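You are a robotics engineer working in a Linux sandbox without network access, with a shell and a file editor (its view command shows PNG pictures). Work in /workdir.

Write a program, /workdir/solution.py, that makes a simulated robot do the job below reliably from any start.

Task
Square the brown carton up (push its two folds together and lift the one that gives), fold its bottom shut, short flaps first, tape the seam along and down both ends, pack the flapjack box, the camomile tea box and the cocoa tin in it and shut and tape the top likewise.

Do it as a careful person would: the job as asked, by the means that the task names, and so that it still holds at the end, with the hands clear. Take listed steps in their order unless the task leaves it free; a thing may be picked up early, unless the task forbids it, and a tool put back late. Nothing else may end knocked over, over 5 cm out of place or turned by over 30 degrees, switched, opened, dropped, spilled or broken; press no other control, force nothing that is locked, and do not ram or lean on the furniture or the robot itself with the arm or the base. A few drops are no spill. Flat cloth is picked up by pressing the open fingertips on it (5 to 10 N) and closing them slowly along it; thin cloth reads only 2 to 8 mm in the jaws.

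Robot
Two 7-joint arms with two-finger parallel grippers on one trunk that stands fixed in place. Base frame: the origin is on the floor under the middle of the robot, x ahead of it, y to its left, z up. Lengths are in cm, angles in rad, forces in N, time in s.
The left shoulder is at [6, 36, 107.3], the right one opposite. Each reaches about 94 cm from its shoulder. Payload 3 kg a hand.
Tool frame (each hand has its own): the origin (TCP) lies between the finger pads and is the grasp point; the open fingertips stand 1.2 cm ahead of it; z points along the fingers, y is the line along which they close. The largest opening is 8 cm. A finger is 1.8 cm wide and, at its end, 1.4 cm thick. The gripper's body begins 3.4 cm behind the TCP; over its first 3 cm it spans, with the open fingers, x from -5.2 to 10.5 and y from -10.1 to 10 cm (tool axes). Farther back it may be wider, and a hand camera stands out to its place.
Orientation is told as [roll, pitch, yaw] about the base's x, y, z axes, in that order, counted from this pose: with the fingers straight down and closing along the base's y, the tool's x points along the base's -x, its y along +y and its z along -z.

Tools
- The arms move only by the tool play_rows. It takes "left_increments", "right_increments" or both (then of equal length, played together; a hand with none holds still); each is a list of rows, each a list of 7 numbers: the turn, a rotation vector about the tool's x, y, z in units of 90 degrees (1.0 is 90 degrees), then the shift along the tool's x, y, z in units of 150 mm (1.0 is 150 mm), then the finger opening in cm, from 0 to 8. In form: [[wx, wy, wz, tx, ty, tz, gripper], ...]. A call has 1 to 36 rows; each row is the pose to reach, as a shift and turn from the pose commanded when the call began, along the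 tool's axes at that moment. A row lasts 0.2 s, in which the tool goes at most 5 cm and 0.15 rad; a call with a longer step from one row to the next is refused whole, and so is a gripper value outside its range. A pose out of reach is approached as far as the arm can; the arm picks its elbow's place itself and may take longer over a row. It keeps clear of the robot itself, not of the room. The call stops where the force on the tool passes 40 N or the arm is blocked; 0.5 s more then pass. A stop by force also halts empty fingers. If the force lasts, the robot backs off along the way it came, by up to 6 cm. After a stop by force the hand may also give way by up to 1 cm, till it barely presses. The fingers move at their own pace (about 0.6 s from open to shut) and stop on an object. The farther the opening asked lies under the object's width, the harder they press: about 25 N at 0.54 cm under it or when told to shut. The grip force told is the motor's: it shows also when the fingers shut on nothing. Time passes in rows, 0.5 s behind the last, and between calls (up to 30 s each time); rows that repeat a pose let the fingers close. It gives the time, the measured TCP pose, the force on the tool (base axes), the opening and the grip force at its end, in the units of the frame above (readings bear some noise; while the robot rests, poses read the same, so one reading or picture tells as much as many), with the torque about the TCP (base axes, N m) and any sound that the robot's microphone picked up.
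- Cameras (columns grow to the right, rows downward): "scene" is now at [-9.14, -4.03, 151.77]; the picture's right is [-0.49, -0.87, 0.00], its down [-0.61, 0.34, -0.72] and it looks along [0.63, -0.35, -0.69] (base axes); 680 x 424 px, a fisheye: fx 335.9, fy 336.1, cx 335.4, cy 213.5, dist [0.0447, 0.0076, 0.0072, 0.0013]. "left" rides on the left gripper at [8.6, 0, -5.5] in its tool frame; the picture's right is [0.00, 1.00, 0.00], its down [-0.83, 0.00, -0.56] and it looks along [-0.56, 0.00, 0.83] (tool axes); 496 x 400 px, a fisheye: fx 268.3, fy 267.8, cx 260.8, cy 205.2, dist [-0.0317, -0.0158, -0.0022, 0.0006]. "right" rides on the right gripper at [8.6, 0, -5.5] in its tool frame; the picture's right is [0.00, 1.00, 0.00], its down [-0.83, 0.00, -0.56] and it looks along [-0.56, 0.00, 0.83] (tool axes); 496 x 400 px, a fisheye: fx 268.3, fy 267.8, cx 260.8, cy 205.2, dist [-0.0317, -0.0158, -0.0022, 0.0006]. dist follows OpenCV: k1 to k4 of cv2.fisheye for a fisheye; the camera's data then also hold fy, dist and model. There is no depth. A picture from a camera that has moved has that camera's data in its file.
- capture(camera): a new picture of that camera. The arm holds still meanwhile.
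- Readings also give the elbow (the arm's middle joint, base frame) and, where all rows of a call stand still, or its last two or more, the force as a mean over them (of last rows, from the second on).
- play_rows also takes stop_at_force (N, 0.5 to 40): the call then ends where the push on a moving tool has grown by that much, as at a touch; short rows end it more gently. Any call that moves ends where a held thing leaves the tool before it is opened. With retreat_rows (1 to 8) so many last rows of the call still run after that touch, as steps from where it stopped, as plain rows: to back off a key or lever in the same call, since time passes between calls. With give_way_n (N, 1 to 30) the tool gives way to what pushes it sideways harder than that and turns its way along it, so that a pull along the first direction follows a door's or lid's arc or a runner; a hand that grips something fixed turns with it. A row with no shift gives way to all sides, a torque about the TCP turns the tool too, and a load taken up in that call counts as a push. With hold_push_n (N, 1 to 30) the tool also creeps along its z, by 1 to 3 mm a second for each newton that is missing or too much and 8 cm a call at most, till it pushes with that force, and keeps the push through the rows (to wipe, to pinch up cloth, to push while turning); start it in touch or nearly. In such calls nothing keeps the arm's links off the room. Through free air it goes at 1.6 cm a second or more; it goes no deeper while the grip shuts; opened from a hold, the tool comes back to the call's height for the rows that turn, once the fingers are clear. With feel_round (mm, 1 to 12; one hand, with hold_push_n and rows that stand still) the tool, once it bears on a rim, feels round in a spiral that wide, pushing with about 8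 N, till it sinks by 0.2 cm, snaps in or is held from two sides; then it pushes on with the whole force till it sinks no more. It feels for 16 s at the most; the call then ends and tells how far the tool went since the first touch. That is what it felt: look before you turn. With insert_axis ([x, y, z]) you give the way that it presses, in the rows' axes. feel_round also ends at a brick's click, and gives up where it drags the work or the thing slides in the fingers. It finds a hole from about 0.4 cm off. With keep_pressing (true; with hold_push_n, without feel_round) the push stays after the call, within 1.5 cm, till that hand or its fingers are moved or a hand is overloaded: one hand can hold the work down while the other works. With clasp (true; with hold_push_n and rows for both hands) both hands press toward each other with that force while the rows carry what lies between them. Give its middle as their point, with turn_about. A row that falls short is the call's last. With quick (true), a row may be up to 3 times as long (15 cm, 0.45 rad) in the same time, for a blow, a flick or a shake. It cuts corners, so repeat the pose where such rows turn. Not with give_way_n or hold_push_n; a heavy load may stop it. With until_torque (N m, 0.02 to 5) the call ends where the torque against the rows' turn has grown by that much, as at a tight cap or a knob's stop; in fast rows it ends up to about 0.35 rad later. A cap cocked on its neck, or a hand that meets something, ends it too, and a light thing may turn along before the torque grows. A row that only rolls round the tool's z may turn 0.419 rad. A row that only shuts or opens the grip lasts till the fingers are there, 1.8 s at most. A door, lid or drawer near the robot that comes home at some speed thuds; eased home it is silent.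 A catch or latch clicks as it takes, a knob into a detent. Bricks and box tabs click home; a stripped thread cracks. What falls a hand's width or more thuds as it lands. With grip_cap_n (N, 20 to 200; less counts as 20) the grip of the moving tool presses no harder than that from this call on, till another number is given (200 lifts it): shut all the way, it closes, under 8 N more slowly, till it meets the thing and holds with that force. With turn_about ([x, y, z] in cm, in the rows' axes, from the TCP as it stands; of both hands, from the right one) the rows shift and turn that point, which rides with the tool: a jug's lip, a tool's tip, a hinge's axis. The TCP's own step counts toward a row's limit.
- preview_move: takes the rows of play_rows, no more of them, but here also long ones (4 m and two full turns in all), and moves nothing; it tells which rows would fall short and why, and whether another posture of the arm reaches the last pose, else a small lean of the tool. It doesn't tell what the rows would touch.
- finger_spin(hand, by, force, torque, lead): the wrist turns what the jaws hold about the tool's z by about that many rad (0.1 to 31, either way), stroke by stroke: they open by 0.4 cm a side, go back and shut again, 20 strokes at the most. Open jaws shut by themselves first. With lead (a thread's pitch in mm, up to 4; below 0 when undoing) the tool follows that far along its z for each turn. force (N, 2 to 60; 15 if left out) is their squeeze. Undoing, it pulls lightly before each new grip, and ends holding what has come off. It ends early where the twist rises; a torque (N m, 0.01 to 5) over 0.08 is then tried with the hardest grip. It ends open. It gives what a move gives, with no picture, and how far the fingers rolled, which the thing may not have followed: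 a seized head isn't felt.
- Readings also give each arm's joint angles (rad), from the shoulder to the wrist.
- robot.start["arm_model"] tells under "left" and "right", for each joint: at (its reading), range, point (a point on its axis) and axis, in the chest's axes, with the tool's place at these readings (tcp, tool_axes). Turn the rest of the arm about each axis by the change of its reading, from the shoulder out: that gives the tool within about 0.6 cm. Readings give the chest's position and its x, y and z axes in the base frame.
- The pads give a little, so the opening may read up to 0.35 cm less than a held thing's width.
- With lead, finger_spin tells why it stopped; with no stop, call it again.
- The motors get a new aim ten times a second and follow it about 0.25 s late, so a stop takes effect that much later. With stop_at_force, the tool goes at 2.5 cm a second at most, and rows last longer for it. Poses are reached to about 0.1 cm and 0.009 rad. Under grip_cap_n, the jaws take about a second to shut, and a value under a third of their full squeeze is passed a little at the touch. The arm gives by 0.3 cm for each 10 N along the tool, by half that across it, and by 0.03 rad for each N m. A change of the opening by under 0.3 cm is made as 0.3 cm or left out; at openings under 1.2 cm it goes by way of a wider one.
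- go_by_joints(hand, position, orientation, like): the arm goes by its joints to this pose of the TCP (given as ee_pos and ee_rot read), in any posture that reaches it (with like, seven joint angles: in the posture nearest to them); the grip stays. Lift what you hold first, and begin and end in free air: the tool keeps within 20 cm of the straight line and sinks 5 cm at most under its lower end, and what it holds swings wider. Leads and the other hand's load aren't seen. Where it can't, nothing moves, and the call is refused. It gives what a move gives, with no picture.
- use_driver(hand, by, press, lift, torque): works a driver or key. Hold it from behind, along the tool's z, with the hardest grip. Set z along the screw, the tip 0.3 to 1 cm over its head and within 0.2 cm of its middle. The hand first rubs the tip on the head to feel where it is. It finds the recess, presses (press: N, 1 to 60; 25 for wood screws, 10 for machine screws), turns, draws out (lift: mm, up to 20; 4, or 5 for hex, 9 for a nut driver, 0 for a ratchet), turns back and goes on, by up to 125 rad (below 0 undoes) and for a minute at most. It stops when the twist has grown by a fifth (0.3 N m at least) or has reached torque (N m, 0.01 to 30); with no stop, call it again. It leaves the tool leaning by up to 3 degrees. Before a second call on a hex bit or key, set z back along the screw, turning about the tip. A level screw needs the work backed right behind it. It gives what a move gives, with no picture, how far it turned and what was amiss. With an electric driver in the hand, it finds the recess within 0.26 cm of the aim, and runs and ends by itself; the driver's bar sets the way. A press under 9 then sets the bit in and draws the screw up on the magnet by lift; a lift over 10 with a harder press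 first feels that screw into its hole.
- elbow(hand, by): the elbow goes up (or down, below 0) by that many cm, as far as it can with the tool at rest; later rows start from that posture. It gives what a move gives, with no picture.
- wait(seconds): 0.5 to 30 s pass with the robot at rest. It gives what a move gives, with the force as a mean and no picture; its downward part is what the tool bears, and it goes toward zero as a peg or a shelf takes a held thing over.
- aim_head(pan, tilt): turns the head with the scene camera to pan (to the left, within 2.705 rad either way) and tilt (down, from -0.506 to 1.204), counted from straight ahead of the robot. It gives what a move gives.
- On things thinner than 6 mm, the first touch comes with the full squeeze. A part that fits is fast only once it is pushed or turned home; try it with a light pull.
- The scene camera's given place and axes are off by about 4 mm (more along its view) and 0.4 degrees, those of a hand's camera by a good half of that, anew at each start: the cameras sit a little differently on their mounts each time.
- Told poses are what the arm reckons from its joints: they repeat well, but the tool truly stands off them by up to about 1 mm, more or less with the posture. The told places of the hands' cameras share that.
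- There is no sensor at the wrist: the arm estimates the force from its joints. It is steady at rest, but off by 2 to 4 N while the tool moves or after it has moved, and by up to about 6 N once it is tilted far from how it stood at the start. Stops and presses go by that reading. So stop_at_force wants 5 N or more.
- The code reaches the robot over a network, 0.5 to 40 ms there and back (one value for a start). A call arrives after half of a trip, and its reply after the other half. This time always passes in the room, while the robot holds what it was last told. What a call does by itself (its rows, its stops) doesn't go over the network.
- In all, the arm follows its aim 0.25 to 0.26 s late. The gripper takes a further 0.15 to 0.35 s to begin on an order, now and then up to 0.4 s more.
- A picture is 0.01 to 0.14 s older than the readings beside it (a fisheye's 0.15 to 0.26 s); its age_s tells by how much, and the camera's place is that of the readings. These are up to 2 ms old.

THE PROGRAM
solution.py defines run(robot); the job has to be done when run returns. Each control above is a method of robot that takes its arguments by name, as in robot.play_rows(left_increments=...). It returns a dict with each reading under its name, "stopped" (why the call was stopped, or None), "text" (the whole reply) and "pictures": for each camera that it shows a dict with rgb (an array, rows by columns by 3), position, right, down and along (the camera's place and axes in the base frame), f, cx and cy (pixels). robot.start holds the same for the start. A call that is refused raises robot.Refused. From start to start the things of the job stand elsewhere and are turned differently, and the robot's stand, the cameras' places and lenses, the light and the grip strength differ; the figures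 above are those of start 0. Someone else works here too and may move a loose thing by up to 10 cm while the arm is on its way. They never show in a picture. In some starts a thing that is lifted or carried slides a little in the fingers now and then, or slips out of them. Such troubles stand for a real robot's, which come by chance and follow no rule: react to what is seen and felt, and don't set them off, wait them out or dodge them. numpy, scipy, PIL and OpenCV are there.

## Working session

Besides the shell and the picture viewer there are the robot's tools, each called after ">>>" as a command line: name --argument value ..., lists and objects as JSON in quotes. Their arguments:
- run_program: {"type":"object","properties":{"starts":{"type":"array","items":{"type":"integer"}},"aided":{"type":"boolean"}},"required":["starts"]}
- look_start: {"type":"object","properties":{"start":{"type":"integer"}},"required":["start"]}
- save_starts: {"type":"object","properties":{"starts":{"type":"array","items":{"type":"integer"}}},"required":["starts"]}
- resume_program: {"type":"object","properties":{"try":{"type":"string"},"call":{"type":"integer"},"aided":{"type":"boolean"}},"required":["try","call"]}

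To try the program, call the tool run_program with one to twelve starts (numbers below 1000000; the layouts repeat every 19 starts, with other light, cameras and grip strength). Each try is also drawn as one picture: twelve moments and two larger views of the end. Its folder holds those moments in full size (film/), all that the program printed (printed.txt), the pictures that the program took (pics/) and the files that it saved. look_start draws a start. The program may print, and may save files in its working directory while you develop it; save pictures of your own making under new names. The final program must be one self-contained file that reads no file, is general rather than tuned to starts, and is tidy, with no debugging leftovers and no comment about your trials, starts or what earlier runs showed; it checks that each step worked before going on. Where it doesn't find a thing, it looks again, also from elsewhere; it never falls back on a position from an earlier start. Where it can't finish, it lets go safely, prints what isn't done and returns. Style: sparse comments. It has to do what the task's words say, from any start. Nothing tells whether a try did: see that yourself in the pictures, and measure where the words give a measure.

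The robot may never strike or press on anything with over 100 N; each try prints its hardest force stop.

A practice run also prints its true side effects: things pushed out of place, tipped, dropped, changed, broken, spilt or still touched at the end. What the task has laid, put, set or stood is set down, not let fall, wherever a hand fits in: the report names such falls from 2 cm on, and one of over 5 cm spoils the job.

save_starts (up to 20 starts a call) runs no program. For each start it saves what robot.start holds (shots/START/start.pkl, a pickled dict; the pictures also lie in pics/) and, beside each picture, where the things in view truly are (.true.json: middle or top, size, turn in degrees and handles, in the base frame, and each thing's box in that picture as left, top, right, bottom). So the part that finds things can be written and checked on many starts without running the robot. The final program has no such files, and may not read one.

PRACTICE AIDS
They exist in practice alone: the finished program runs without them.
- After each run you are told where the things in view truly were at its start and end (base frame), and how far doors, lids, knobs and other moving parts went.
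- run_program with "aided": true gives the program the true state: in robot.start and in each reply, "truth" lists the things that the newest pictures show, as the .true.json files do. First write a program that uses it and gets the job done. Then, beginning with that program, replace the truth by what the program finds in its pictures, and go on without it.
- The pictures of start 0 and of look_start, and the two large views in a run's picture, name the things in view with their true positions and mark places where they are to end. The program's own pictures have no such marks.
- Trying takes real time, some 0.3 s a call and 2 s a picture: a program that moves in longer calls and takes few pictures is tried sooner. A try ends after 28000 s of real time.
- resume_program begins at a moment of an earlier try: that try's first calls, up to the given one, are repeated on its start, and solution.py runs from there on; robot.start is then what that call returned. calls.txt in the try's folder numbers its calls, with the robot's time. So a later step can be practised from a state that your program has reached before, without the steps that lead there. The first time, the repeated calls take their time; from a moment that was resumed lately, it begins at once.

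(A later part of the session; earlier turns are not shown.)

```bash
cd /workdir && sed -n 420,910p src/d_job.py; cat src/e_run.py
```

```text
    def bend_out(self, box, angle):
        """Bends both long flaps outward at once, so that the carton stays where it is."""
        def bending(side, angle):
            return tip_at(box.flap_point(side, angle, 6, 0), leaning(box.outward(side), 8), 0.9, 6.0)

        first = {h: np.clip(box.flaps[h] + 8, 10, 18) for h in HANDS}
        self.go(**{h: bending(h, first[h]) + Z * 3 for h in HANDS})
        self.arms.play({h: [bending(h, a) for a in np.linspace(first[h], angle, 7)] for h in HANDS}, step=0.8)
        self.arms.play({h: [bending(h, angle * k) for k in (0.82, 0.64, 0.45)] for h in HANDS}, step=1.0)
        return self.see_carton(box.stance)

    def fold_short_flaps(self, box):
        waiting = ['far', 'near']
        for _ in range(5):
            if max(box.long_flaps) > (4 if box.stance == UPRIGHT else 11):
                box = self.bring_to_place(self.bend_out(box, -14))
            self.fold_short_flap(box, waiting.pop(0))
            box = self.see_carton(box.stance)
            waiting = waiting or [side for side in ('far', 'near') if box.flaps[side] < 47]
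            if not waiting:
                return box
        raise Trouble('a short flap does not stay folded')

    def seam_hold(self, box, press, gap=2.5):
        spot = at_height(box.place - box.along * 7.5, box.rim + BOARD - press)
        return tip_at(spot, down(box.yaw, -40), 0.9, gap)

    def fold_long_flaps(self, box):
        """Folds both long flaps over the short ones by their edges; the left hand then holds the seam shut."""
        A, s, t = self.arms, box.along, box.across

        def right_at(angle, press, radius=FLAP):
            spot = box.flap_point('right', angle, radius) + s * 7 - Z * press
            return tip_at(spot, leaning(-t, 30), 0.9 * np.clip((angle - 65) / 10, 0, 1))

        def left_at(angle, press):
            return tip_at(box.flap_point('left', angle, FLAP, 0.25) - s * 7.5 - Z * press, down(box.yaw, -40), 0.9)

        def press_edge(hand, pose_at, last):
            first = box.flaps[hand]
            self.go(box.rim + 13, **{hand: pose_at(first, -1.2)})
            A.move(hand, pose_at(first, 0.4), step=0.4)
            A.move(hand, *[pose_at(a, edge_press(a)) for a in np.linspace(first, max(first, last), 8)], step=0.5)

        if box.flaps['right'] < 30:
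            shorts = tip_at(at_height(box.place + t * 3.2, box.rim - 2.5), down(box.yaw - 90), gap=8.0)
            self.go(box.rim + 13, left=shorts + Z * 8)
            A.move('left', shorts + Z * 2.5, step=1)
            A.move('left', shorts, step=0.5)
            press_edge('right', right_at, 42)
            A.move('left', shorts + Z * 4, step=0.7)
            A.travel(left=[shorts + Z * 13, shorts + Z * 15 + t * 9 - s * 4])
        else:
            press_edge('right', right_at, 42)
        A.move('right', *[right_at(max(a, box.flaps['right']), 0.3) for a in (54, 65)], step=0.6)
        press_edge('left', left_at, 55)
        A.move('right', right_at(77, 0.3, 6.4), right_at(90, 0.3, 5.4), step=0.6)
        A.move('left', left_at(70, 0.15), left_at(82, 0.1), self.seam_hold(box, 0.1, 0.0), step=0.6)
        A.move('left', self.seam_hold(box, 0.1))
        A.move('left', self.seam_hold(box, 1.15), step=0.3)
        require(A.force('left')[2] > 10, 'the long flaps are not held')
        A.move('right', A.aim['right'] + Z * 3, A.aim['right'] + Z * 12 - t * 12, step=2)

    # The tape gun

    def awkward(self, gun):
        """Whether the gun stands on edge, or its tail lies too near the carton or out of reach."""
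        hold = self.tail_hold(gun, GUN_READY)[0]
        return (gun.on_edge or clearance('right', hold, self.carton.blocks()) < 1.5 or
                hold.p[0] > 86 or spare_reach('right', hold) < 0)

    def see_gun(self, pose):
        """Looks at the gun from above a pose, or failing that from afar."""
        gun = None
        if pose:
            hover = pose.opened(8.0) + Z * 14
            self.go(100, right=ASIDE['right'].at(104))
            self.arms.repose('right', hover.at(100), GUN_JOINTS)
            self.arms.travel(right=[hover])
            gun = self.eyes.gun(self.view('right'))
        self.gun = gun or self.search('tape gun', self.eyes.gun, ['right'])
        return self.gun

    def poke(self, start, end):
        """Brings the right fingertips above a point, leaning so that they can go on to another; gives both poses."""
        blocks = self.carton.blocks()

        def ease(R):
            first, last = tip_at(start, R), tip_at(end, R)
            room = min(clearance('right', first, blocks + self.gun.blocks()) + 1, clearance('right', last, blocks),
                       spare_reach('right', first + Z * 4), spare_reach('right', last), 2)
            return room - abs(wrap(yaw_of(R) - 20)) / 200 - R[2, 2]

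        R = max((rot(toward(side + 90), tilt) @ down(yaw) for side in (-175, -140, -105)
                 for tilt in (0, 15, 30, 42) for yaw in range(-75, 166, 15)), key=ease)
        first = tip_at(start, R)
        require(spare_reach('right', first) > -1, 'the tape gun is out of reach')
        self.go(100, right=first + Z * 4 - R[:, 2] * 10)
        self.arms.travel(2, right=[first + Z * 4, first + Z * 1.5])
        return first, tip_at(end, R)

    def rake_gun(self):
        """Draws a flat gun toward open table with the fingertips on its plate or handle."""
        A, gun = self.arms, self.gun
        spot = gun.point(7.6, 1, 5.5) if gun.tilt else gun.point(-2, 0, 4.6)
        stroke = at_height(GUN_READY.point(0) + X * 4 - spot, 0)
        stroke = unit(stroke) * np.clip(np.linalg.norm(stroke), 6, 22)
        require(A.touch('right', self.poke(spot, spot + stroke)[0] - Z * 1.8), 'the fingers missed the tape gun')
        press = A.aim['right'] - Z * 0.4
        self.gun = replace(gun, place=gun.place + stroke)
        A.move('right', press, press + stroke, step=1.2)
        A.travel(right=[A.aim['right'] + Z * 10])

    def topple_gun(self):
        """Tips a gun that stands on edge toward open table."""
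        gun = self.gun
        top = gun.point(7.6, 0, 10.9)
        way = min((toward(gun.yaw + k) for k in (90, -90)), key=lambda w: apart(top + w, GUN_READY.point(0, 4)))
        first, last = self.poke(top - way * 5.5 - Z * 2.8, top + way * 4)
        self.arms.move('right', first, last, step=0.8)
        self.gun = Gun(gun.place + way * 9, gun.yaw)
        self.arms.travel(right=[last + Z * 10])

    def tail_hold(self, gun, goal):
        turn = np.clip(wrap(goal.yaw - gun.yaw), -135, 135)
        yaws = [wrap(gun.yaw + k, MIDDLE_YAW['right']) for k in (0, 180)]
        yaw = min(yaws, key=lambda y: max(abs(y - 45), abs(y + turn - 45), 150))
        return Pose(gun.point(-6, 0, GUN_HEIGHT), down(yaw, -10 if yaw == yaws[0] else 10), 6.0), turn

    def drag_gun(self, goal):
        A, gun = self.arms, self.gun
        hold, turn = self.tail_hold(gun, goal)
        self.go(88, right=hold + Z * 5)
        A.approach('right', hold)
        A.grip('right', 2.25, 0.4)
        ways = []
        for share in np.linspace(0, 1, 9)[1:]:
            self.gun = replace(gun, place=gun.place + (goal.place - gun.place) * share, yaw=gun.yaw + turn * share)
            ways.append(Pose(self.gun.point(-6, 0, GUN_HEIGHT), rot(Z, turn * share) @ hold.R))
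        A.move('right', *ways, step=2, turn=0.1)
        A.release('right', 6.0)
        A.travel(right=[ways[-1] + Z * 8])

    def flip_gun(self):
        """Lets the gun swing down from its tail, turns it about its length and lays it down again."""
        A, gun = self.arms, self.gun

        def raised(angle, spin, lift=0.0):
            co, si = cs(angle)
            return Pose(gun.point(19.4 - 28.7 * co, 0, 28.7 * si + 2.6 * co + lift),
                        down(gun.yaw, -30) @ rot(Z, -spin))

        hold = raised(0, 0).opened(5.0)
        A.travel(right=[hold + Z * 5])
        A.approach('right', hold)
        A.grip('right', 2.25, 0.4, force=20)
        A.move('right', *[raised(a, 0) for a in range(10, 61, 10)], raised(60, 0, 4), step=2.5)
        A.move('right', *[raised(60, spin, 4) for spin in (60, 120, 180)])
        A.move('right', *[raised(a, 180) for a in range(60, -1, -10)], step=2)
        A.release('right', 5.0)
        self.gun = Gun(gun.place, gun.yaw)
        A.travel(right=[A.aim['right'] + Z * 10])

    def bring_gun(self, goal):
        for _ in range(14):
            gun = self.gun or self.see_gun(None)
            ready = gun.lies_at(GUN_READY)
            pose = gun_raised(gun, 0) if ready else self.tail_hold(gun, goal)[0]
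            gun = self.see_gun(None if self.awkward(gun) else pose)
            self.gun_home = self.gun_home or gun
            target = GUN_READY if gun.tilt else goal
            if gun.on_edge:
                self.topple_gun()
            elif self.awkward(gun):
                self.rake_gun()
            elif not gun.lies_at(target):
                self.drag_gun(target)
            elif ready and gun.tilt:
                self.flip_gun()
            elif ready or target is self.gun_home:
                return gun
        raise Trouble('the tape gun does not come to its place')

    def take_gun(self):
        A, gun = self.arms, self.bring_gun(GUN_READY)
        hold = gun_raised(gun, 0).opened(6.0)
        A.travel(right=[hold + Z * 4])
        A.approach('right', hold)
        A.grip('right', 2.25, 0.4)
        self.gun = None
        A.move('right', *[gun_raised(gun, a) for a in (5, 15, 25, 35, 45, 55)], step=2, turn=0.1)

    def roller(self):
        hand = self.arms.aim['right']
        return hand.p + hand.R @ rot(Y, -GUN_PITCH) @ ROLLER

    def lay_gun_down(self):
        """Takes the gun away over the carton, so that it stays above the table, and lays it down nose first."""
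        A, box = self.arms, self.carton
        s, t = box.along, box.across
        ways = [gun_raised(GUN_READY, a) for a in (55, 45, 35, 25, 15, 5, 0)]
        if (self.roller() - box.place) @ t > -12:
            tail = A.aim['right'].R @ rot(Y, -GUN_PITCH) @ X
            lean = np.clip(np.degrees(np.arctan2(-tail @ s, tail @ Z)), -50, 36)
            clear = self.roller() + s * np.clip((self.roller() - box.place) @ s, -2, 2)
            A.move('right', gun_pose(clear, t, lean), gun_pose(at_height(clear, box.rim + 3.5), t, lean / 4),
                   gun_pose(at_height(box.place + s * 4 - t * 15, box.rim + 3.5), t, 0), step=3)
        A.move('right', ways[0] + Z * 2, ways[0], step=3, turn=0.1)
        A.move('right', *ways[1:], step=2, turn=0.1)
        A.release('right', 6.0)
        self.gun = GUN_READY
        A.travel(right=[ways[-1] + Z * 12])

    def fetch_gun(self, stance):
        """Brings the gun to the far end while the left hand goes on holding the seam."""
        A, hold = self.arms, self.arms.aim['left']
        for _ in range(6):
            box = self.see_carton(stance, hands=['right'])
            require(box.taped or box.flaps['right'] > 62, 'the long flaps are not shut')
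            try:
                self.take_gun()
                s, t = box.along, box.across
                end = at_height(box.place + s * 15, box.rim - 0.8)
                A.move('right', gun_pose(at_height(end - t * 22, TABLE + 9), t, 0), gun_pose(end - t * 10, t, -30),
                       gun_pose(end, t, -30), step=3, turn=0.1)
                return box
            except Trouble as trouble:
                self.recover(trouble, ['right'])
                A.move('left', hold)
        raise Trouble('the tape gun cannot be held')

    def run_tape(self, box):
        """Rolls tape up the far end, along the seam and down the near end, and cuts it."""
        A, s, t = self.arms, box.along, box.across
        top = at_height(box.place, box.rim + 0.22)

        def pose(along, height, lean):
            return gun_pose(top + s * along + Z * height, t, lean)

        def roll(*ways, step=0.5, turn=0.06):
            A.move('right', *[pose(*w) for w in ways], step=step, turn=turn)

        def feel(axis, *way):
            """Finds a face with the roller; the arm's giving under a light press confirms the touch."""
            deepest, gives = pose(*way), 0.0
            require(A.touch('right', deepest, 5, 0.1), 'the roller missed the carton')
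            while gives < 0.2 and (A.aim['right'].p - deepest.p) @ axis > -0.4:
                A.move('right', A.aim['right'] - axis * 0.35)
                gives = (A.measured('right').p - A.aim['right'].p) @ axis
            return (self.roller() - top) @ axis + gives - 0.3

        climb = FAR_END[box.stance]
        roll((14, *climb[0]), step=2, turn=0.12)
        A.sync('right')
        wall = feel(s, 10.8, *climb[0])
        for height, lean in climb:
            roll((wall, height, lean))
        roll(*[(wall - 0.85 + 0.95 * cs(a)[0], 1.05 * cs(a)[1], lean) for a, lean in ((30, -58), (60, -28), (90, 0))])
        roll((wall - 1.45, 2.0, 2))
        level = feel(Z, wall - 1.45, -0.6, 2)
        roll((wall - 1.45, level, 2), (3, level, 2))

        # The tape holds the flaps now, so the left hand makes way and holds the carton by its edge.
        edges = [tip_at(top + t * 6.3 - s * swing / 10, leaning(toward(box.yaw + 90 + swing), 48), 0.9, 4.0)
                 for swing in (0, 8, 16, 24)]
        edge = next((e for e in edges if spare_reach('left', e) > 5), edges[-1])
        A.move('left', A.aim['left'] + Z * 3, A.aim['left'] + Z * 11 - s * 3 + t * 7, step=1.5)
        with suppress(self.robot.Refused):
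            A.repose('left', edge + Z * 10 + t * 3 - s * 3, EDGE_JOINTS)
        A.travel(left=[edge + Z * 5 + t * 3 - s * 3, edge + Z * 0.6])
        A.move('left', edge - Z * 0.95, step=0.3)
        roll((-4, level, 2), step=0.8)
        roll((-10.5, level, 2), step=0.8)
        roll((-12.3, level + 0.15, 2))
        roll((-13.5, level + 0.15, 20), (-13.9, -1.1, 82), step=1, turn=0.12)
        wall = -feel(-s, -10.8, -1.1, 82)
        roll((wall, -1.1, 82), (wall, -4.8, 82))
        for lean in (60, 45, 38, 32, 26):
            if not A.heard('snap'):
                roll((wall, -4.8, lean))
        roll((wall - 2, -4.8, 36), step=1, turn=0.12)
        A.both([edge + Z * 8 + t * 3 - s * 3], [pose(wall - 2, 3, 10)], step=2)

    def hold_shut(self, box):
        if max(box.long_flaps) < 25:
            box = self.bring_to_place(self.fold_short_flaps(self.bring_to_place(box)))
        if not box.shut:
            return self.fold_long_flaps(box)
        self.go(box.rim + 13, left=self.seam_hold(box, -4))
        self.arms.move('left', self.seam_hold(box, 1.15), step=0.3)

    def sealed(self, box):
        """Checks the tape, looking more squarely at the ends where in doubt."""
        for hand, swing in (('right', -20), ('left', 160)):
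            if box.shut and self.eyes.untaped(self.views, box):
                side = toward(box.yaw + swing)
                self.go(**{hand: within_reach(hand, Pose(at_height(box.place + side * 18, box.rim + 12),
                                                         leaning(side, 0), 8.0))})
                self.views.append(self.view(hand))
        return box.shut and not self.eyes.untaped(self.views, box)

    def seal(self, stance):
        for _ in range(4):
            if not self.gun:
                self.bring_gun(GUN_READY)
            box = self.see_carton(stance)
            if self.sealed(box):
                return
            self.hold_shut(box)
            self.run_tape(self.fetch_gun(stance))
            self.lay_gun_down()
        raise Trouble('the tape does not hold')

    # Turning over and packing

    def turn_over(self):
        """Clasps the carton between the hands and rolls it end over end."""
        A, box = self.arms, self.see_carton(BOTTOM_UP, UPRIGHT)
        if box.stance == UPRIGHT:
            return

        def clasp(angle, stand_off, lift=0.0):
            co, si = cs(angle)
            share = angle / 180
            t = toward(box.yaw + (SEAM_YAW - box.yaw) * share + 90)
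            height = max(11.5 * co, -7.35 * co) + 11.35 * si + lift
            middle = box.place + (self.work - box.place) * share + Z * height
            pivot = leaning(rot(Z, 12 * (1 - share) * (box.yaw < SEAM_YAW - 4)) @ t, 60)
            return (tip_at(middle + t * (7.85 + stand_off), pivot, -0.9),
                    tip_at(middle - t * (7.85 + stand_off), frame(t, -Z) @ rot(Z, angle), gap=8.0))

        def play(*states, **options):
            pairs = [clasp(*state) for state in states]
            A.both([p[0] for p in pairs], [p[1] for p in pairs], **options)

        left, right = clasp(0, 2.5)
        self.go(right=ASIDE['right'])
        A.repose('right', right - box.across * 10 + Z * 14, FLIP_JOINTS)
        A.travel(left=[left + Z * 12, left], right=[right + Z * 2 - box.across * 2, right], step=3)
        play((0, 0.5), (0, -0.35), step=0.5)
        require(A.force('left') @ box.across > 3 and A.force('right') @ box.across < -3, 'the carton is not clasped')
        self.carton = Carton(UPRIGHT, self.work, SEAM_YAW)
        play(*[(angle, -0.35, 0.8) for angle in range(0, 181, 5)])
        play((180, -0.35), step=0.4)
        play((180, 3), step=1)
        left, right = clasp(180, 6)
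        A.travel(left=[left + Z * 22], right=[right + Z * 22 - self.carton.across * 6])
        A.repose('right', self.look_pose('right', self.work), LOOK_JOINTS['right'])

    def spread_flaps(self):
        """Bends the long top flaps out of the way."""
        box = self.see_carton(UPRIGHT)
        if min(box.long_flaps) > -25:
            box = self.bring_to_place(box)
        box = self.bend_out(box, -110)
        require(max(box.long_flaps) < -40, 'the top flaps are not spread')

    def raise_flaps(self):
        """Pushes the spread flaps nearly upright again, from both sides at once."""
        pushes = dict.fromkeys(HANDS, 8)
        for _ in range(5):
            box = self.see_carton(UPRIGHT)
            if min(box.long_flaps) > -18:
                return

            def pushing(side, angle):
                spot = box.flap_point(side, angle, FLAP) - Z * 1.2 if angle < 0 else box.flap_point(side, angle, 6.3)
                return tip_at(spot, leaning(box.outward(side), max(angle, 0)), -0.9)

            pushes = {h: pushes[h] + 7 * (box.flaps[h] <= -18) for h in HANDS}
            self.go(box.rim + 13, **{h: pushing(h, box.flaps[h]) + box.outward(h) * 2 for h in HANDS})
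            strokes = {h: [pushing(h, a) for a in np.linspace(box.flaps[h], pushes[h], 10)] for h in HANDS}
            self.arms.play(strokes, step=0.8)
            self.arms.play({h: [pushing(h, -25) + box.outward(h) * 2] for h in HANDS}, step=1.5)
        raise Trouble('the top flaps do not come up')

    def put_in(self, name):
        A, box = self.arms, self.see_carton(UPRIGHT)
        s, t = box.along, box.across
        self.go(right=ASIDE['right'])
        pitch, offset, aside = PACKING[name]
        hold = self.take(name, [(pitch, offset)], PACKING_DEPTH, 99)
        if not hold:
            self.park(name, 99)
            hold = self.take(name, [(pitch, offset)], PACKING_DEPTH, 99)
        require(hold, f'the {name} cannot be taken')
        width, height = self.items[name].size[1], self.items[name].size[2] - PACKING_DEPTH
        R, middle = down(box.yaw - 90, pitch), box.place + t * aside
        under = [i.place[2] + i.size[2] for i in self.inside.values() if i.distance(middle) < 2.6]
        goal = Pose(at_height(middle + s * 0.3, max(under + [TABLE + 0.5]) + height), R, 0.0)
        ways = [hold.opened(0.0) + Z * 2, (goal + t * 24).at(90), (goal + t * 20).at(97), goal.at(97)]
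        A.play({'left': A.unwound('left', ways)})
        A.sync('left')

        # The hand is nearly as long as the carton, so it has to lean to reach an end.
        def leant(angle, lift=0.0):
            co, si = cs(angle)
            spot = middle - s * 4.3 * (angle / 35) ** 1.5 + Z * (0.9 + height * co + width / 2 * si + lift)
            return Pose(spot, rot(t, angle) @ R)

        if name == TIN or name == TEA and under:
            A.move('left', goal.at(91), leant(0, 1.5 + 5.6 * bool(under)), step=1.5)
            A.move('left', *[leant(a, 0.8 + (35 - a) / 4 * bool(under)) for a in (12, 24, 35)], leant(35),
                   step=0.6, turn=0.08)
            A.release('left')
            A.move('left', leant(35, 3), leant(18, 3.5), leant(0, 4), step=1, turn=0.1)
        else:
            A.move('left', goal.at(91), goal + Z * 1.5, step=1.5)
            self.set_down(goal, width + 1.2)
        A.move('left', A.aim['left'].at(101), step=2)

    def look_inside(self, name):
        box = self.carton
        self.go(102, left=Pose(at_height(box.place + box.across * 1.3, 102), down(box.yaw - 90, 10), 8.0))
        return self.eyes.packed(self.view('left'), name, box)

    def pack(self):
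        for name in PACKING:
            for _ in range(6):
                if name in self.inside:
                    break
                try:
                    self.put_in(name)
                except Trouble as trouble:
                    self.recover(trouble)
                packed = self.look_inside(name)
                if packed:
                    self.inside[name] = packed
                    del self.items[name]
                else:
                    self.find_item(name)
            require(name in self.inside, f'the {name} is not in the carton')

    def put_gun_back(self):
        self.go(left=ASIDE['left'])
        self.bring_gun(self.gun_home)
        self.go(**ASIDE)

    def recover(self, trouble, hands=HANDS):
        """Puts down what is held, opens the hands and backs them off."""
        print('Trouble:', trouble)
        A = self.arms
        A.sync(*hands)

        def unload():
            if 'right' in hands and A.held['right'] and not self.gun:
                self.lay_gun_down()

        def lower():
            for h in hands:
                if A.held[h]:
                    A.touch(h, A.aim[h].at(TABLE + 1.5), 6, 0.3)

        def let_go():
            A.held.update(dict.fromkeys(hands, 0.0))
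            A.play({h: [A.aim[h].opened(min(8.0, A.width(h) + 1.5))] for h in hands})

        def back_off():
            A.play({h: [A.aim[h] - A.aim[h].R[:, 2] * 2 + Z * 3] for h in hands if A.aim[h].p[2] < 104}, step=1.5)
            A.play({h: [within_reach(h, A.aim[h].at(max(A.aim[h].p[2], 90)))] for h in hands}, step=2)

        def straighten():
            for h in hands:
                if A.aim[h].R[2, 2] > -0.6 or A.joints(h)[5] < 0:
                    with suppress(Trouble):
                        A.travel(**{h: [A.aim[h].at(max(A.aim[h].p[2], 106))]})
                    A.repose(h, ASIDE[h].at(110), REST_JOINTS)

        for action in (unload, lower, let_go, back_off, straighten):
            with suppress(Trouble, self.robot.Refused):
                action()

    def attempt(self, step):
        for _ in range(6):
            try:
                step()
                return True
            except Exception as trouble:
                self.recover(trouble)
        return False

    def steps(self):
        return [('look round', self.survey), ('clear the table', self.clear_table),
                ('square the carton up', self.square_up),
                ('shut and tape the bottom', lambda: self.seal(BOTTOM_UP)),
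                ('turn the carton over', self.turn_over), ('open its top', self.spread_flaps),
                ('pack the three things', self.pack), ('raise the top flaps', self.raise_flaps),
                ('shut and tape the top', lambda: self.seal(UPRIGHT)),
                ('put the tape gun back', self.put_gun_back)]


def run(robot):
    job = Job(robot)
    steps = job.steps()
    while steps and job.attempt(steps[0][1]):
        steps.pop(0)
    if not steps:
        print('The carton is packed and taped.')
        return
    print('Not done:', '; '.join(name for name, _ in steps))
    if job.gun_home and len(steps) > 1:
        job.attempt(job.put_gun_back)
    job.attempt(lambda: job.go(**ASIDE))
```

```bash
cd /workdir && cat src/b_things.py src/c_see.py
```

```text
TIN, FLAPJACK, TEA = 'cocoa tin', 'flapjack box', 'camomile tea box'
SIZES = {TIN: (5.4, 5.4, 5.6), FLAPJACK: (13.0, 4.6, 4.2), TEA: (11.0, 5.2, 4.8)}
TOPPLED_TIN = (5.4, 5.6, 5.4)
LYING, BOTTOM_UP, UPRIGHT = 'lying', 'bottom up', 'upright'
GUN_STANCES = ((0, 0), (180, 4), (-90, 21), (90, 7), (-90, -49))
HALF_LENGTH, HALF_WIDTH, WALL, FLAP, BOARD, TAPE = 11.0, 7.5, 11.1, 7.5, 0.35, 4.8


@dataclass
class Block:
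    """A thing's middle on the table, the heading of its length, and its length, width and height."""
    place: np.ndarray
    yaw: float
    size: tuple
    name: str = ''

    @property
    def round(self):
        return self.size == SIZES[TIN]

    def distance(self, points):
        """How far points are from the thing, or from the room under it."""
        local = np.abs((points - self.place) @ rot(Z, self.yaw))
        if self.round:
            outside = np.hypot(local[..., 0], local[..., 1]) - self.size[0] / 2
        else:
            outside = np.maximum(local[..., 0] - self.size[0] / 2, local[..., 1] - self.size[1] / 2)
        return np.maximum(outside, points[..., 2] - TABLE - self.size[2])


@dataclass
class Carton:
    """Lying, place is the middle of the wall underneath; standing, the middle of the footprint."""
    stance: str
    place: np.ndarray
    yaw: float
    skew: float = 87.0
    flaps: dict = field(default_factory=dict)
    taped: bool = False

    @property
    def along(self):
        return toward(self.yaw)

    @property
    def across(self):
        return toward(self.yaw + 90)

    @property
    def rim(self):
        """The height of the upper long flaps' hinges; the short flaps' lie one board lower."""
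        return TABLE + WALL + (FLAP + 0.05 if self.stance == BOTTOM_UP else 0.2)

    @property
    def shut(self):
        """Whether both long flaps lie farther down than they would stay by themselves."""
        return min(self.long_flaps) > 64

    @property
    def long_flaps(self):
        return [self.flaps.get(side, 0) for side in HANDS]

    def outward(self, side):
        return {'far': self.along, 'near': -self.along, 'left': self.across, 'right': -self.across}[side]

    def flap_point(self, side, angle, radius, proud=BOARD):
        """A point of an upper flap that is folded in by an angle, proud of its inner face."""
        half, hinge = (HALF_WIDTH, self.rim) if side in HANDS else (HALF_LENGTH, self.rim - BOARD)
        co, si = cs(angle)
        return at_height(self.place + self.outward(side) * (half - radius * si + proud * co),
                         hinge + radius * co + proud * si)

    def blocks(self):
        height = self.rim - TABLE
        if self.shut:
            return [Block(self.place, self.yaw, (23.5, 16.5, height + 1))]
        return [Block(self.place, self.yaw, (23.5, 16.5, height + FLAP)),
                Block(self.place, self.yaw, (22.5, 30, height + 4.5))]


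@dataclass
class Gun:
    """Place is under the handle just behind the roll and yaw points to the nose; tilt is about its length."""
    place: np.ndarray
    yaw: float
    tilt: int = 0
    rise: int = 0

    @property
    def on_edge(self):
        return abs(self.tilt) == 90

    def point(self, ahead, left=0.0, height=0.0):
        return self.place + toward(self.yaw) * ahead + toward(self.yaw + 90) * left * cs(self.tilt)[0] + Z * height

    def blocks(self):
        if not self.on_edge:
            return []
        return [Block(self.point(7.6), self.yaw, (10.6, 5.2, 10.9)),
                Block(self.point(16 if self.rise > 0 else 0), self.yaw, (8, 5.2, 16 if self.rise > 0 else 21))]

    def lies_at(self, other):
        return apart(self.place, other.place) < 2.5 and abs(wrap(self.yaw - other.yaw)) < 8


FINE = ((0.35, 2, 3.0), (0.17, 1.1, 1.2), (0.12, 0.9, 0.3), (0.04, 0.25, 0.3))


def grid(*axes):
    return np.stack(np.meshgrid(*axes, indexing='ij'), -1).reshape(-1, len(axes))


def around(middle, reach, step):
    return middle + np.arange(-round(reach / step), round(reach / step) + 1) * step


def within(values, low, high, soft):
    """1 well inside a range and -1 well outside it."""
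    return np.clip(np.minimum(values - low, high - values) / soft, -1, 1)


def best(fits):
    return max(fits, key=lambda fit: fit[0])


class View:
    """A fisheye picture, with its colours taken relative to the table's grey, and its edges."""

    def __init__(self, picture, arms):
        self.picture, self.position = picture, V(*picture['position'])
        self.axes = np.column_stack([picture[k] for k in ('right', 'down', 'along')])
        rgb = cv2.GaussianBlur(picture['rgb'].astype(np.float32), (0, 0), 0.7)
        self.seen = self.uncovered(rgb, arms)
        logs = np.log(rgb + 8)
        table = grid(np.arange(54, 96), np.arange(-70, 31), [TABLE])
        greys = self.sample(logs, table)[0][self.sample(self.seen, table)[0] > 0.9]
        greys = greys[np.ptp(greys, axis=1) < 0.28]
        logs -= np.median(greys if len(greys) > 30 else logs[self.seen > 0], axis=0)
        self.light = logs[..., 1]
        self.red, self.blue = logs[..., 0] - self.light, logs[..., 2] - self.light
        dx, dy = (cv2.Sobel(np.log(rgb + 25), -1, *order, scale=1 / 8) for order in ((1, 0), (0, 1)))
        tensor = np.dstack([(dx * dx - dy * dy).sum(2), 2 * (dx * dy).sum(2), (dx * dx + dy * dy).sum(2)])
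        self.edges = {}
        for blur, faint in ((0.3, 0.004), (1.2, 0.0015), (3.0, 0.0008)):
            smooth = cv2.GaussianBlur(tensor, (0, 0), blur)
            bearing = smooth[..., :2] / (smooth[..., 2:] + faint)
            self.edges[blur] = np.dstack([bearing * self.seen[..., None], self.seen])
        self.colours = {name: layer * self.seen for name, layer in self.classify(tensor[..., 2]).items()}

    def classify(self, slope):
        red, blue, light = self.red, self.blue, self.light
        grey = within(np.hypot(red, blue), -1, 0.13, 0.05)
        busy = within(np.sqrt(cv2.GaussianBlur(slope, (0, 0), 1.5)), 0.05, 9, 0.02)
        bare = np.minimum.reduce([grey, -busy, within(light, -9, 0.3, 0.08)])
        board = np.minimum(within(red, 0.1, 0.65, 0.05), within(blue, -0.95, -0.16, 0.08))
        yellow = np.minimum(within(blue, -9, -0.3, 0.15), within(red / np.maximum(-blue, 0.1), 0.02, 0.36, 0.08))
        orange = np.minimum(within(red, 0.3, 0.6, 0.04), within(blue, -1.1, -0.42, 0.08))
        printed = np.clip(np.minimum(-bare, np.maximum(-board, yellow)), -1, 0.3)
        return {'board': board, 'clear': -board, 'bare': bare, 'lid': np.minimum(grey, np.maximum(busy, -0.3)),
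                'orange': np.maximum(orange, np.minimum(within(red - blue, 0.2, 9, 0.05), 0)),
                'red': within(red, 0.58, 9, 0.1), 'steel': grey * 0.5,
                TIN: np.maximum(printed, within(np.minimum(red, blue), 0.04, 9, 0.04)),
                FLAPJACK: np.maximum(printed, within(red, -9, -0.13, 0.06)),
                TEA: np.maximum(printed, np.minimum(yellow, within(red, 0, 0.33, 0.05)))}

    def pixels(self, points):
        x, y, z = np.moveaxis((points - self.position) @ self.axes, -1, 0).astype(np.float32)
        radius, camera = np.hypot(x, y) + 1e-6, self.picture
        angle = np.minimum(np.arctan2(radius, z), 1.5)
        scale = angle * np.polyval([*camera['dist'][::-1], 1], angle * angle) / radius
        return np.stack([camera['f'] * x * scale + camera['cx'],
                         camera['fy'] * y * scale + camera['cy']], -1).astype(np.float32)

    def sample(self, layer, points):
        pixels = self.pixels(points)
        if not pixels.size:
            return np.zeros(np.atleast_2d(pixels[..., 0]).shape + layer.shape[2:])
        return cv2.remap(layer, pixels.reshape(-1, *pixels.shape[-2:]), None, cv2.INTER_LINEAR)

    def uncovered(self, rgb, arms):
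        """Marks the pixels that show neither the hands nor the lens's rim."""
        dark = (cv2.blur(rgb.max(2), (5, 5)) < 12).astype(np.uint8)
        _, parts = cv2.connectedComponents(dark)
        corners = parts[[0, 0, -1, -1], [0, -1, 0, -1]]
        seen = (~np.isin(parts, corners[corners > 0])).astype(np.float32)
        for hand in HANDS:
            pose, half = arms.measured(hand), arms.width(hand) / 2
            boxes = [((-2, 2), (k, k + 4.1), (-9, -3.3)) for k in np.linspace(-10.2, 6.1, 5)]
            for side in (1, -1):
                boxes += [((-1, 1), (side * (half - 0.1), side * (half + 1.6)), (-0.8, 1.3)),
                          ((-1.1, 1.1), (side * (half + 0.3), side * (half + 2.7)), (-3.4, -0.8))]
            if np.linalg.norm(pose.p - self.position) > 12:
                boxes += [((-5, 5), (-5, 5), (-28, -5)), ((3, 10.5), (-1.5, 1.5), (-12, -4.5))]
            for box in boxes:
                points = pose.p + grid(*(np.linspace(*span, 3) for span in box)) @ pose.R.T
                if ((points - self.position) @ self.axes[:, 2]).min() > 0:
                    cv2.fillConvexPoly(seen, cv2.convexHull(self.pixels(points).astype(np.int32)), 0)
        return cv2.erode(seen, np.ones((5, 5)))


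class Shape:
    """Sample points on a thing's faces and edges, in its own frame."""

    def __init__(self, spacing):
        self.spacing, self.faces, self.spots, self.edges = spacing, [], {}, []

    def steps(self, side, spacing):
        count = max(1, round(np.linalg.norm(side) / spacing))
        return (np.arange(count) + 0.5) / count

    def edge(self, start, side):
        self.edges += [(start + side * k, unit(side)) for k in self.steps(side, self.spacing / 2)]

    def line(self, points):
        for p, q in zip(points, points[1:]):
            self.edge(p, q - p)

    def paint(self, colour, corner, u, v):
        shares = grid(self.steps(u, self.spacing), self.steps(v, self.spacing))
        self.spots.setdefault(colour, []).extend(corner + shares @ np.array([u, v]))

    def face(self, colour, corner, u, v, edges='bt'):
        """A parallelogram with some of its bottom, top, left and right edges."""
        self.faces.append((corner, np.linalg.inv(np.array([u, v, unit(np.cross(u, v))]))))
        if colour:
            self.paint(colour, corner, u, v)
        for name in edges:
            self.edge(*{'b': (corner, u), 't': (corner + v, u), 'l': (corner, v), 'r': (corner + u, v)}[name])

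    def walls(self, colour, outline, side, edges='btl'):
        for p, q in zip(outline, np.roll(outline, -1, 0)):
            self.face(colour, p, q - p, side, edges)

    def box(self, colour, corner, u, v, w):
        self.walls(colour, [corner, corner + u, corner + u + v, corner + v], w)
        self.face(colour, corner + w, u, v, '')

    def ring(self, middle, radius):
        return [middle + toward(a) * radius for a in range(0, 360, 20)]

    def drum(self, colour, lid, foot, radius, height):
        self.walls(colour, self.ring(foot, radius), Z * height, 'bt')
        for end in (foot, foot + Z * height):
            for angle in (0, 45, 90, 135):
                u, v = toward(angle) * radius * 0.92, toward(angle + 90) * radius * 0.38
                self.face(None, end - u - v, 2 * u, 2 * v, '')
            self.paint(lid, end - V(0.6, 0.6, 0) * radius, X * 1.2 * radius, Y * 1.2 * radius)

    def apron(self, colour, outline):
        """The table round a footprint."""
        for p, q in zip(outline, np.roll(outline, -1, 0)):
            out = np.cross(unit(q - p), Z)
            self.paint(colour, p + out * 0.5, q - p, out * self.spacing)

    def finish(self, R=np.eye(3), shift=0.0):
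        corners, inverses = map(np.array, zip(*self.faces))
        self.corners, self.inverses = corners @ R.T + shift, R @ inverses
        self.edges = np.array(self.edges) @ R.T
        self.edges[:, 0] += shift
        self.spots = {colour: np.array(points) @ R.T + shift for colour, points in self.spots.items()}
        return self

    def visible(self, points, eye):
        start = (points[None] - self.corners[:, None]) @ self.inverses
        rays = eye - points
        rays = (rays / np.linalg.norm(rays, axis=1, keepdims=True)) @ self.inverses
        travel = -start[..., 2] / np.where(np.abs(rays[..., 2]) < 1e-6, 1e-6, rays[..., 2])
        hits = start[..., :2] + rays[..., :2] * travel[..., None]
        return ~((travel > 0.05) & (np.abs(hits - 0.5) < 0.5).all(-1)).any(0)

    def evidence(self, views, places, yaw, blur, from_above=False):
        """For each place, how well each edge sample and each face sample agrees with the pictures."""
        R, middle = rot(Z, yaw), places.mean(0)
        edges, colours = [np.zeros((len(places), 1))], [np.zeros((len(places), 1))]
        for view in views:
            eye = Z * 999 if from_above else (view.position - middle) @ R
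            points, tangents = np.moveaxis(self.edges[self.visible(self.edges[:, 0], eye)] @ R.T, 1, 0)
            run = view.pixels(middle + points + tangents * 0.3) - view.pixels(middle + points)
            double = 2 * np.arctan2(run[:, 0], -run[:, 1])
            found = view.sample(view.edges[blur], places[:, None] + points)
            edges.append(found[..., 0] * np.cos(double) + found[..., 1] * np.sin(double) - 0.2 * found[..., 2])
            for colour, spots in self.spots.items():
                spots = spots[self.visible(spots, eye)]
                colours.append(view.sample(view.colours[colour], places[:, None] + spots @ R.T))
        return np.hstack(edges), np.hstack(colours)

    def scores(self, views, places, yaw, blur, from_above=False):
        edges, colours = self.evidence(views, places, yaw, blur, from_above)
        return edges.mean(1) + colours.mean(1)

    def polish(self, views, place, yaw, rounds, turning=True):
        """Searches ever closer round a pose; a round is (step, turn, blur)."""
        for step, turn, blur in rounds:
            places = grid(around(place[0], 5 * step, step), around(place[1], 5 * step, step), [place[2]])
            yaws = around(yaw, 5 * turn, turn) if turning else [yaw]
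            scores = np.array([self.scores(views, places, y, blur) for y in yaws])
            i, j = np.unravel_index(scores.argmax(), scores.shape)
            place, yaw = places[j], yaws[i]
        return scores.max(), place, yaw

    def locate(self, views, places, yaws, tries, rounds=FINE):
        """The best pose, as (score, place, yaw), that grows out of one of the likeliest places."""
        if not len(places):
            return -1, None, None
        scores = np.array([self.scores(views, places, y, 3.0, np.ptp(places, axis=0).max() > 25) for y in yaws])
        fits = []
        for _ in range(tries):
            i, j = np.unravel_index(scores.argmax(), scores.shape)
            fits.append(self.polish(views, places[j], yaws[i], rounds, len(yaws) > 1))
            scores[:, np.linalg.norm(places - places[j], axis=1) < 3] = -9
        return best(fits)


def rectangle(corner, u, v):
    return [corner, corner + u, corner + u + v, corner + v]


def item_shape(name, size, ground):
    shape, (length, width, height) = Shape(1.0), size
    if size == TOPPLED_TIN:
        shape.drum(TIN, 'steel', -Z * width / 2, height / 2, width)
        return shape.finish(rot(X, 90), Z * height / 2)
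    if name == TIN:
        shape.drum(TIN, 'clear' if ground == 'board' else 'steel', V(0, 0, 0), width / 2, height)
        shape.line(shape.ring(Z * height, 2.0))
        shape.spots['lid'] = shape.ring(Z * height, 2.45)
        outline = shape.ring(V(0, 0, 0), width / 2 + 0.7)
    else:
        outline = rectangle(V(-length / 2, -width / 2, 0), X * length, Y * width)
        shape.box(name, outline[0], X * length, Y * width, Z * height)
    shape.apron(ground, outline)
    return shape.finish()


def gun_shape(tilt, rise):
    shape, roll = Shape(1.0), V(7.6, 2.45, -2.4)
    shape.box('red', V(-11.1, -1.1, -1.5), X * 12.3, Y * 2.2, Z * 3.0)
    shape.face('red', V(-11.1, -1.1, -1.5), X * 12.3, Y * 2.2, '')
    shape.drum('orange', 'red', roll, 5.3, 4.8)
    for end in (roll, roll + Z * 4.8):
        shape.spots['orange'] += shape.ring(end, 4.5)
        shape.line(shape.ring(end, 3.7))
    if tilt:
        plate = V((0.35, 3.7, -2.7), (10.9, 3.7, -2.7), (19.1, -3.5, -2.7), (11, -3, -2.7), (0.35, -1.8, -2.7))
        shape.face('steel', plate[0], plate[1] - plate[0], -Y * 6.2, '')
        shape.face('steel', plate[1], (plate[2] - plate[1]) * 0.6, -Y * 2.8, '')
        shape.line([*plate, plate[0]])
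    R = rot(Y, -rise) @ rot(X, tilt)
    middle = V(7.6, 2.45 * cs(tilt)[0], {0: 2.9, 180: 2.8, 90: 5.9, -90: 5.3}[tilt])
    return shape.finish(R, middle - R @ V(7.6, 2.45, 0))


def carton_shape(carton):
    shape, (co, si) = Shape(2.0), cs(carton.skew)
    length = X * 2 * (HALF_LENGTH + BOARD)
    if carton.stance == LYING:
        corner, depth = V(-HALF_LENGTH - BOARD, -WALL / 2 - FLAP, 0), Y * (WALL + 2 * FLAP)
        side = V(15 * co, 0, 15 * si + 2 * BOARD)
        if carton.skew < 5:
            shape.face('board', corner + V(BOARD, 0, 0.8), X * 37, depth, 'btlr')
            shape.apron('clear', rectangle(corner, X * 37.7, depth))
        else:
            shape.walls('board', rectangle(corner, length, side), depth)
            shape.apron('clear', rectangle(corner, length, depth))
        return shape.finish()
    side = V(15 * co * (1 if carton.stance == BOTTOM_UP else -1), 15 * si + 2 * BOARD, 0)
    outline, height = rectangle(-(length + side) / 2, length, side), Z * (carton.rim - TABLE)
    shape.walls('board', outline, height)
    shape.apron('clear', outline)
    for name, p, q in zip(('right', 'far', 'left', 'near'), outline, np.roll(outline, -1, 0)):
        if name in carton.flaps:
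            (co, si), way = cs(carton.flaps[name]), unit(q - p)
            inward = np.cross(Z, way)
            hinge = p + height + way * BOARD + inward * BOARD * (1 - co) + Z * BOARD * (si - (name not in HANDS))
            shape.face('board', hinge, q - p - way * 2 * BOARD, (Z * co + inward * si) * FLAP, 'tlr')
    if carton.taped:
        shape.face(None, height + V(-HALF_LENGTH, -TAPE / 2, BOARD + 0.1), X * 2 * HALF_LENGTH, Y * TAPE)
    return shape.finish()


class Eyes:
    """Finds the things in pictures by fitting their known shapes to edges and colours."""

    def likely_places(self, view, colours, height):
        places = grid(np.arange(42, 104), np.arange(-80, 56), [TABLE])
        rays = places - view.position
        places = places[np.hypot(rays[:, 0], rays[:, 1]) < -1.6 * rays[:, 2]]
        spread = cv2.dilate(np.maximum.reduce([view.colours[c] for c in colours]), np.ones((7, 7)))
        return places[view.sample(spread, places + Z * height)[0] > 0.6]

    def table_edges(self, views):
        """The x of the table's front edge and the y of its left one."""
        view = views[0]
        xs, ys = np.arange(42, 59, 0.2), np.arange(28, 60, 0.2)
        light = np.median(view.sample(view.light, grid(xs, np.arange(-10, 28), [TABLE]).reshape(len(xs), -1, 3)), 1)
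        front = xs[2 + np.argmax(light[4:] - light[:-4])]
        light = np.median(view.sample(view.light, grid(np.arange(57, 85), ys, [TABLE]).reshape(-1, len(ys), 3)), 0)
        return front, ys[3 + np.argmax(light[:-4] - light[4:] > 0.15)]

    def fit_item(self, view, name, size, places, ground):
        upright_tin = size == SIZES[TIN]
        yaws, tries = ([0], 6) if upright_tin else (range(0, 180, 12), 3)
        score, place, yaw = item_shape(name, size, ground).locate([view], places, yaws, tries)
        if score < 0.45:
            return -1, None
        lid = place + grid(around(0, size[0] / 2, 0.3), around(0, size[1] / 2, 0.3), [size[2]]) @ rot(Z, yaw).T
        coloured = upright_tin or (view.sample(view.colours[name], lid) > 0.4).mean() > 0.06
        if not coloured or view.sample(view.seen, lid).mean() < 0.6:
            return -1, None
        return score, Block(place, yaw, size, name)

    def best_item(self, view, name, places, ground):
        sizes = [SIZES[name]] + [TOPPLED_TIN] * (name == TIN)
        return best(self.fit_item(view, name, size, places, ground) for size in sizes)[1]

    def item(self, view, name):
        colours = (TIN, 'lid') if name == TIN else (name,)
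        return self.best_item(view, name, self.likely_places(view, colours, 5), 'bare')

    def packed(self, view, name, carton):
        """The item's pose if it is in the carton; one that lies askew is given the carton's middle."""
        for floor in (5.3, 0.5) if name == FLAPJACK else (0.5,):
            places = carton.place + grid(around(0, 9, 1), around(0, 5, 1), [floor]) @ rot(Z, carton.yaw).T
            item = self.best_item(view, name, places, 'board')
            if item:
                return item
        inside = carton.place + grid(around(0, 10.5, 0.25), around(0, 7, 0.25), [7]) @ rot(Z, carton.yaw).T
        layer = np.maximum(view.colours[name], view.colours['steel'] * 2 * (name == TIN))
        coloured = inside[view.sample(layer, inside)[0] > 0.7]
        if len(coloured) > {TIN: 130, TEA: 200, FLAPJACK: 50}[name]:
            return Block(at_height(np.median(coloured, 0), TABLE + 0.5), carton.yaw + 90, SIZES[name], name)
        return None

    def gun(self, view):
        fits = []
        for tilt, rise in GUN_STANCES:
            places = self.likely_places(view, ['red'], 18 if rise < 0 else 4.4)
            fits.append((*gun_shape(tilt, rise).locate([view], places, range(-180, 180, 10), 2), tilt, rise))
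            if fits[-1][0] > 1.0:
                break
        score, place, yaw, tilt, rise = best(fits)
        distinct = score > 0.5 and sum(fit[0] > score - 0.3 for fit in fits) == 1
        return Gun(place, wrap(yaw), tilt, rise) if distinct or score > 0.7 else None

    def flat_carton(self, views):
        places = grid(np.arange(50, 92, 1.5), np.arange(-45, 15, 1.5), [TABLE])
        score, place, yaw = carton_shape(Carton(LYING, None, 0, 2)).locate(views, places, range(-160, -19, 6), 2)
        return Carton(LYING, place, yaw, 2) if score > 1.1 else None

    def carton(self, views, guess, stances, spread=1):
        places = grid(around(guess.place[0], 12 * spread, 1.5), around(guess.place[1], 12 * spread, 1.5), [TABLE])
        fits = []
        for stance in stances:
            starts = []
            for skew in (2, 25, 45, 65, 87) if stance == LYING else (87,):
                shape = carton_shape(Carton(stance, None, 0, skew))
                score, place, yaw = shape.locate(views, places, around(guess.yaw, 42 * spread, 7), 1, FINE[:1])
                starts.append((score, Carton(stance, place, yaw, skew)))
            fits.append(self.refine(views, best(starts)[1]))
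        score, box = best(fits)
        return box if score > 0.85 else None

    def refine(self, views, box):
        """Fits the flaps, the skew and the pose in turn."""
        for step, rounds in ((3, FINE[:2]), (1.5, FINE[1:])):
            if box.stance != LYING:
                for side in ('right', 'left', 'far', 'near'):
                    box = self.likeliest(views, [replace(box, flaps={**box.flaps, side: a}, taped=False)
                                                 for a in np.arange(-72, 94, step)])
                box = self.likeliest(views, [box, replace(box, flaps=dict.fromkeys(box.flaps, 90), taped=True)])
            box = self.likeliest(views, [replace(box, skew=a) for a in around(box.skew, 4 * step, step / 2) if a > 0])
            score, box.place, box.yaw = carton_shape(box).polish(views, box.place, box.yaw, rounds)
        return score, box

    def untaped(self, views, carton):
        """How many cm of the seam and of its two ends show no tape."""
        s, t, top = carton.along, carton.across, at_height(carton.place, carton.rim + BOARD)
        spots = [(top + s * k, Z) for k in range(-10, 11)]
        spots += [(top + s * end * 11.35 - Z * k, s * end) for end in (1, -1) for k in (1.5, 2.5, 3.5)]

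        def covered(view, spot, normal):
            row = spot + V(-5, -1, 1, 5)[:, None] * t
            tint = view.sample(view.red - view.blue, row)[0]
            in_sight = unit(view.position - spot) @ normal > 0.12 and view.sample(view.seen, row).min() > 0.5
            return in_sight and tint[1:3].min() - tint[::3].mean() > 0.08

        return sum(not any(covered(view, *spot) for view in views) for spot in spots)

    def likeliest(self, views, boxes):
        def support(box):
            edges, colours = carton_shape(box).evidence(views, box.place[None], box.yaw, 1.2)
            return edges.sum() + np.minimum(colours, 0).sum()

        return max(boxes, key=support)
```

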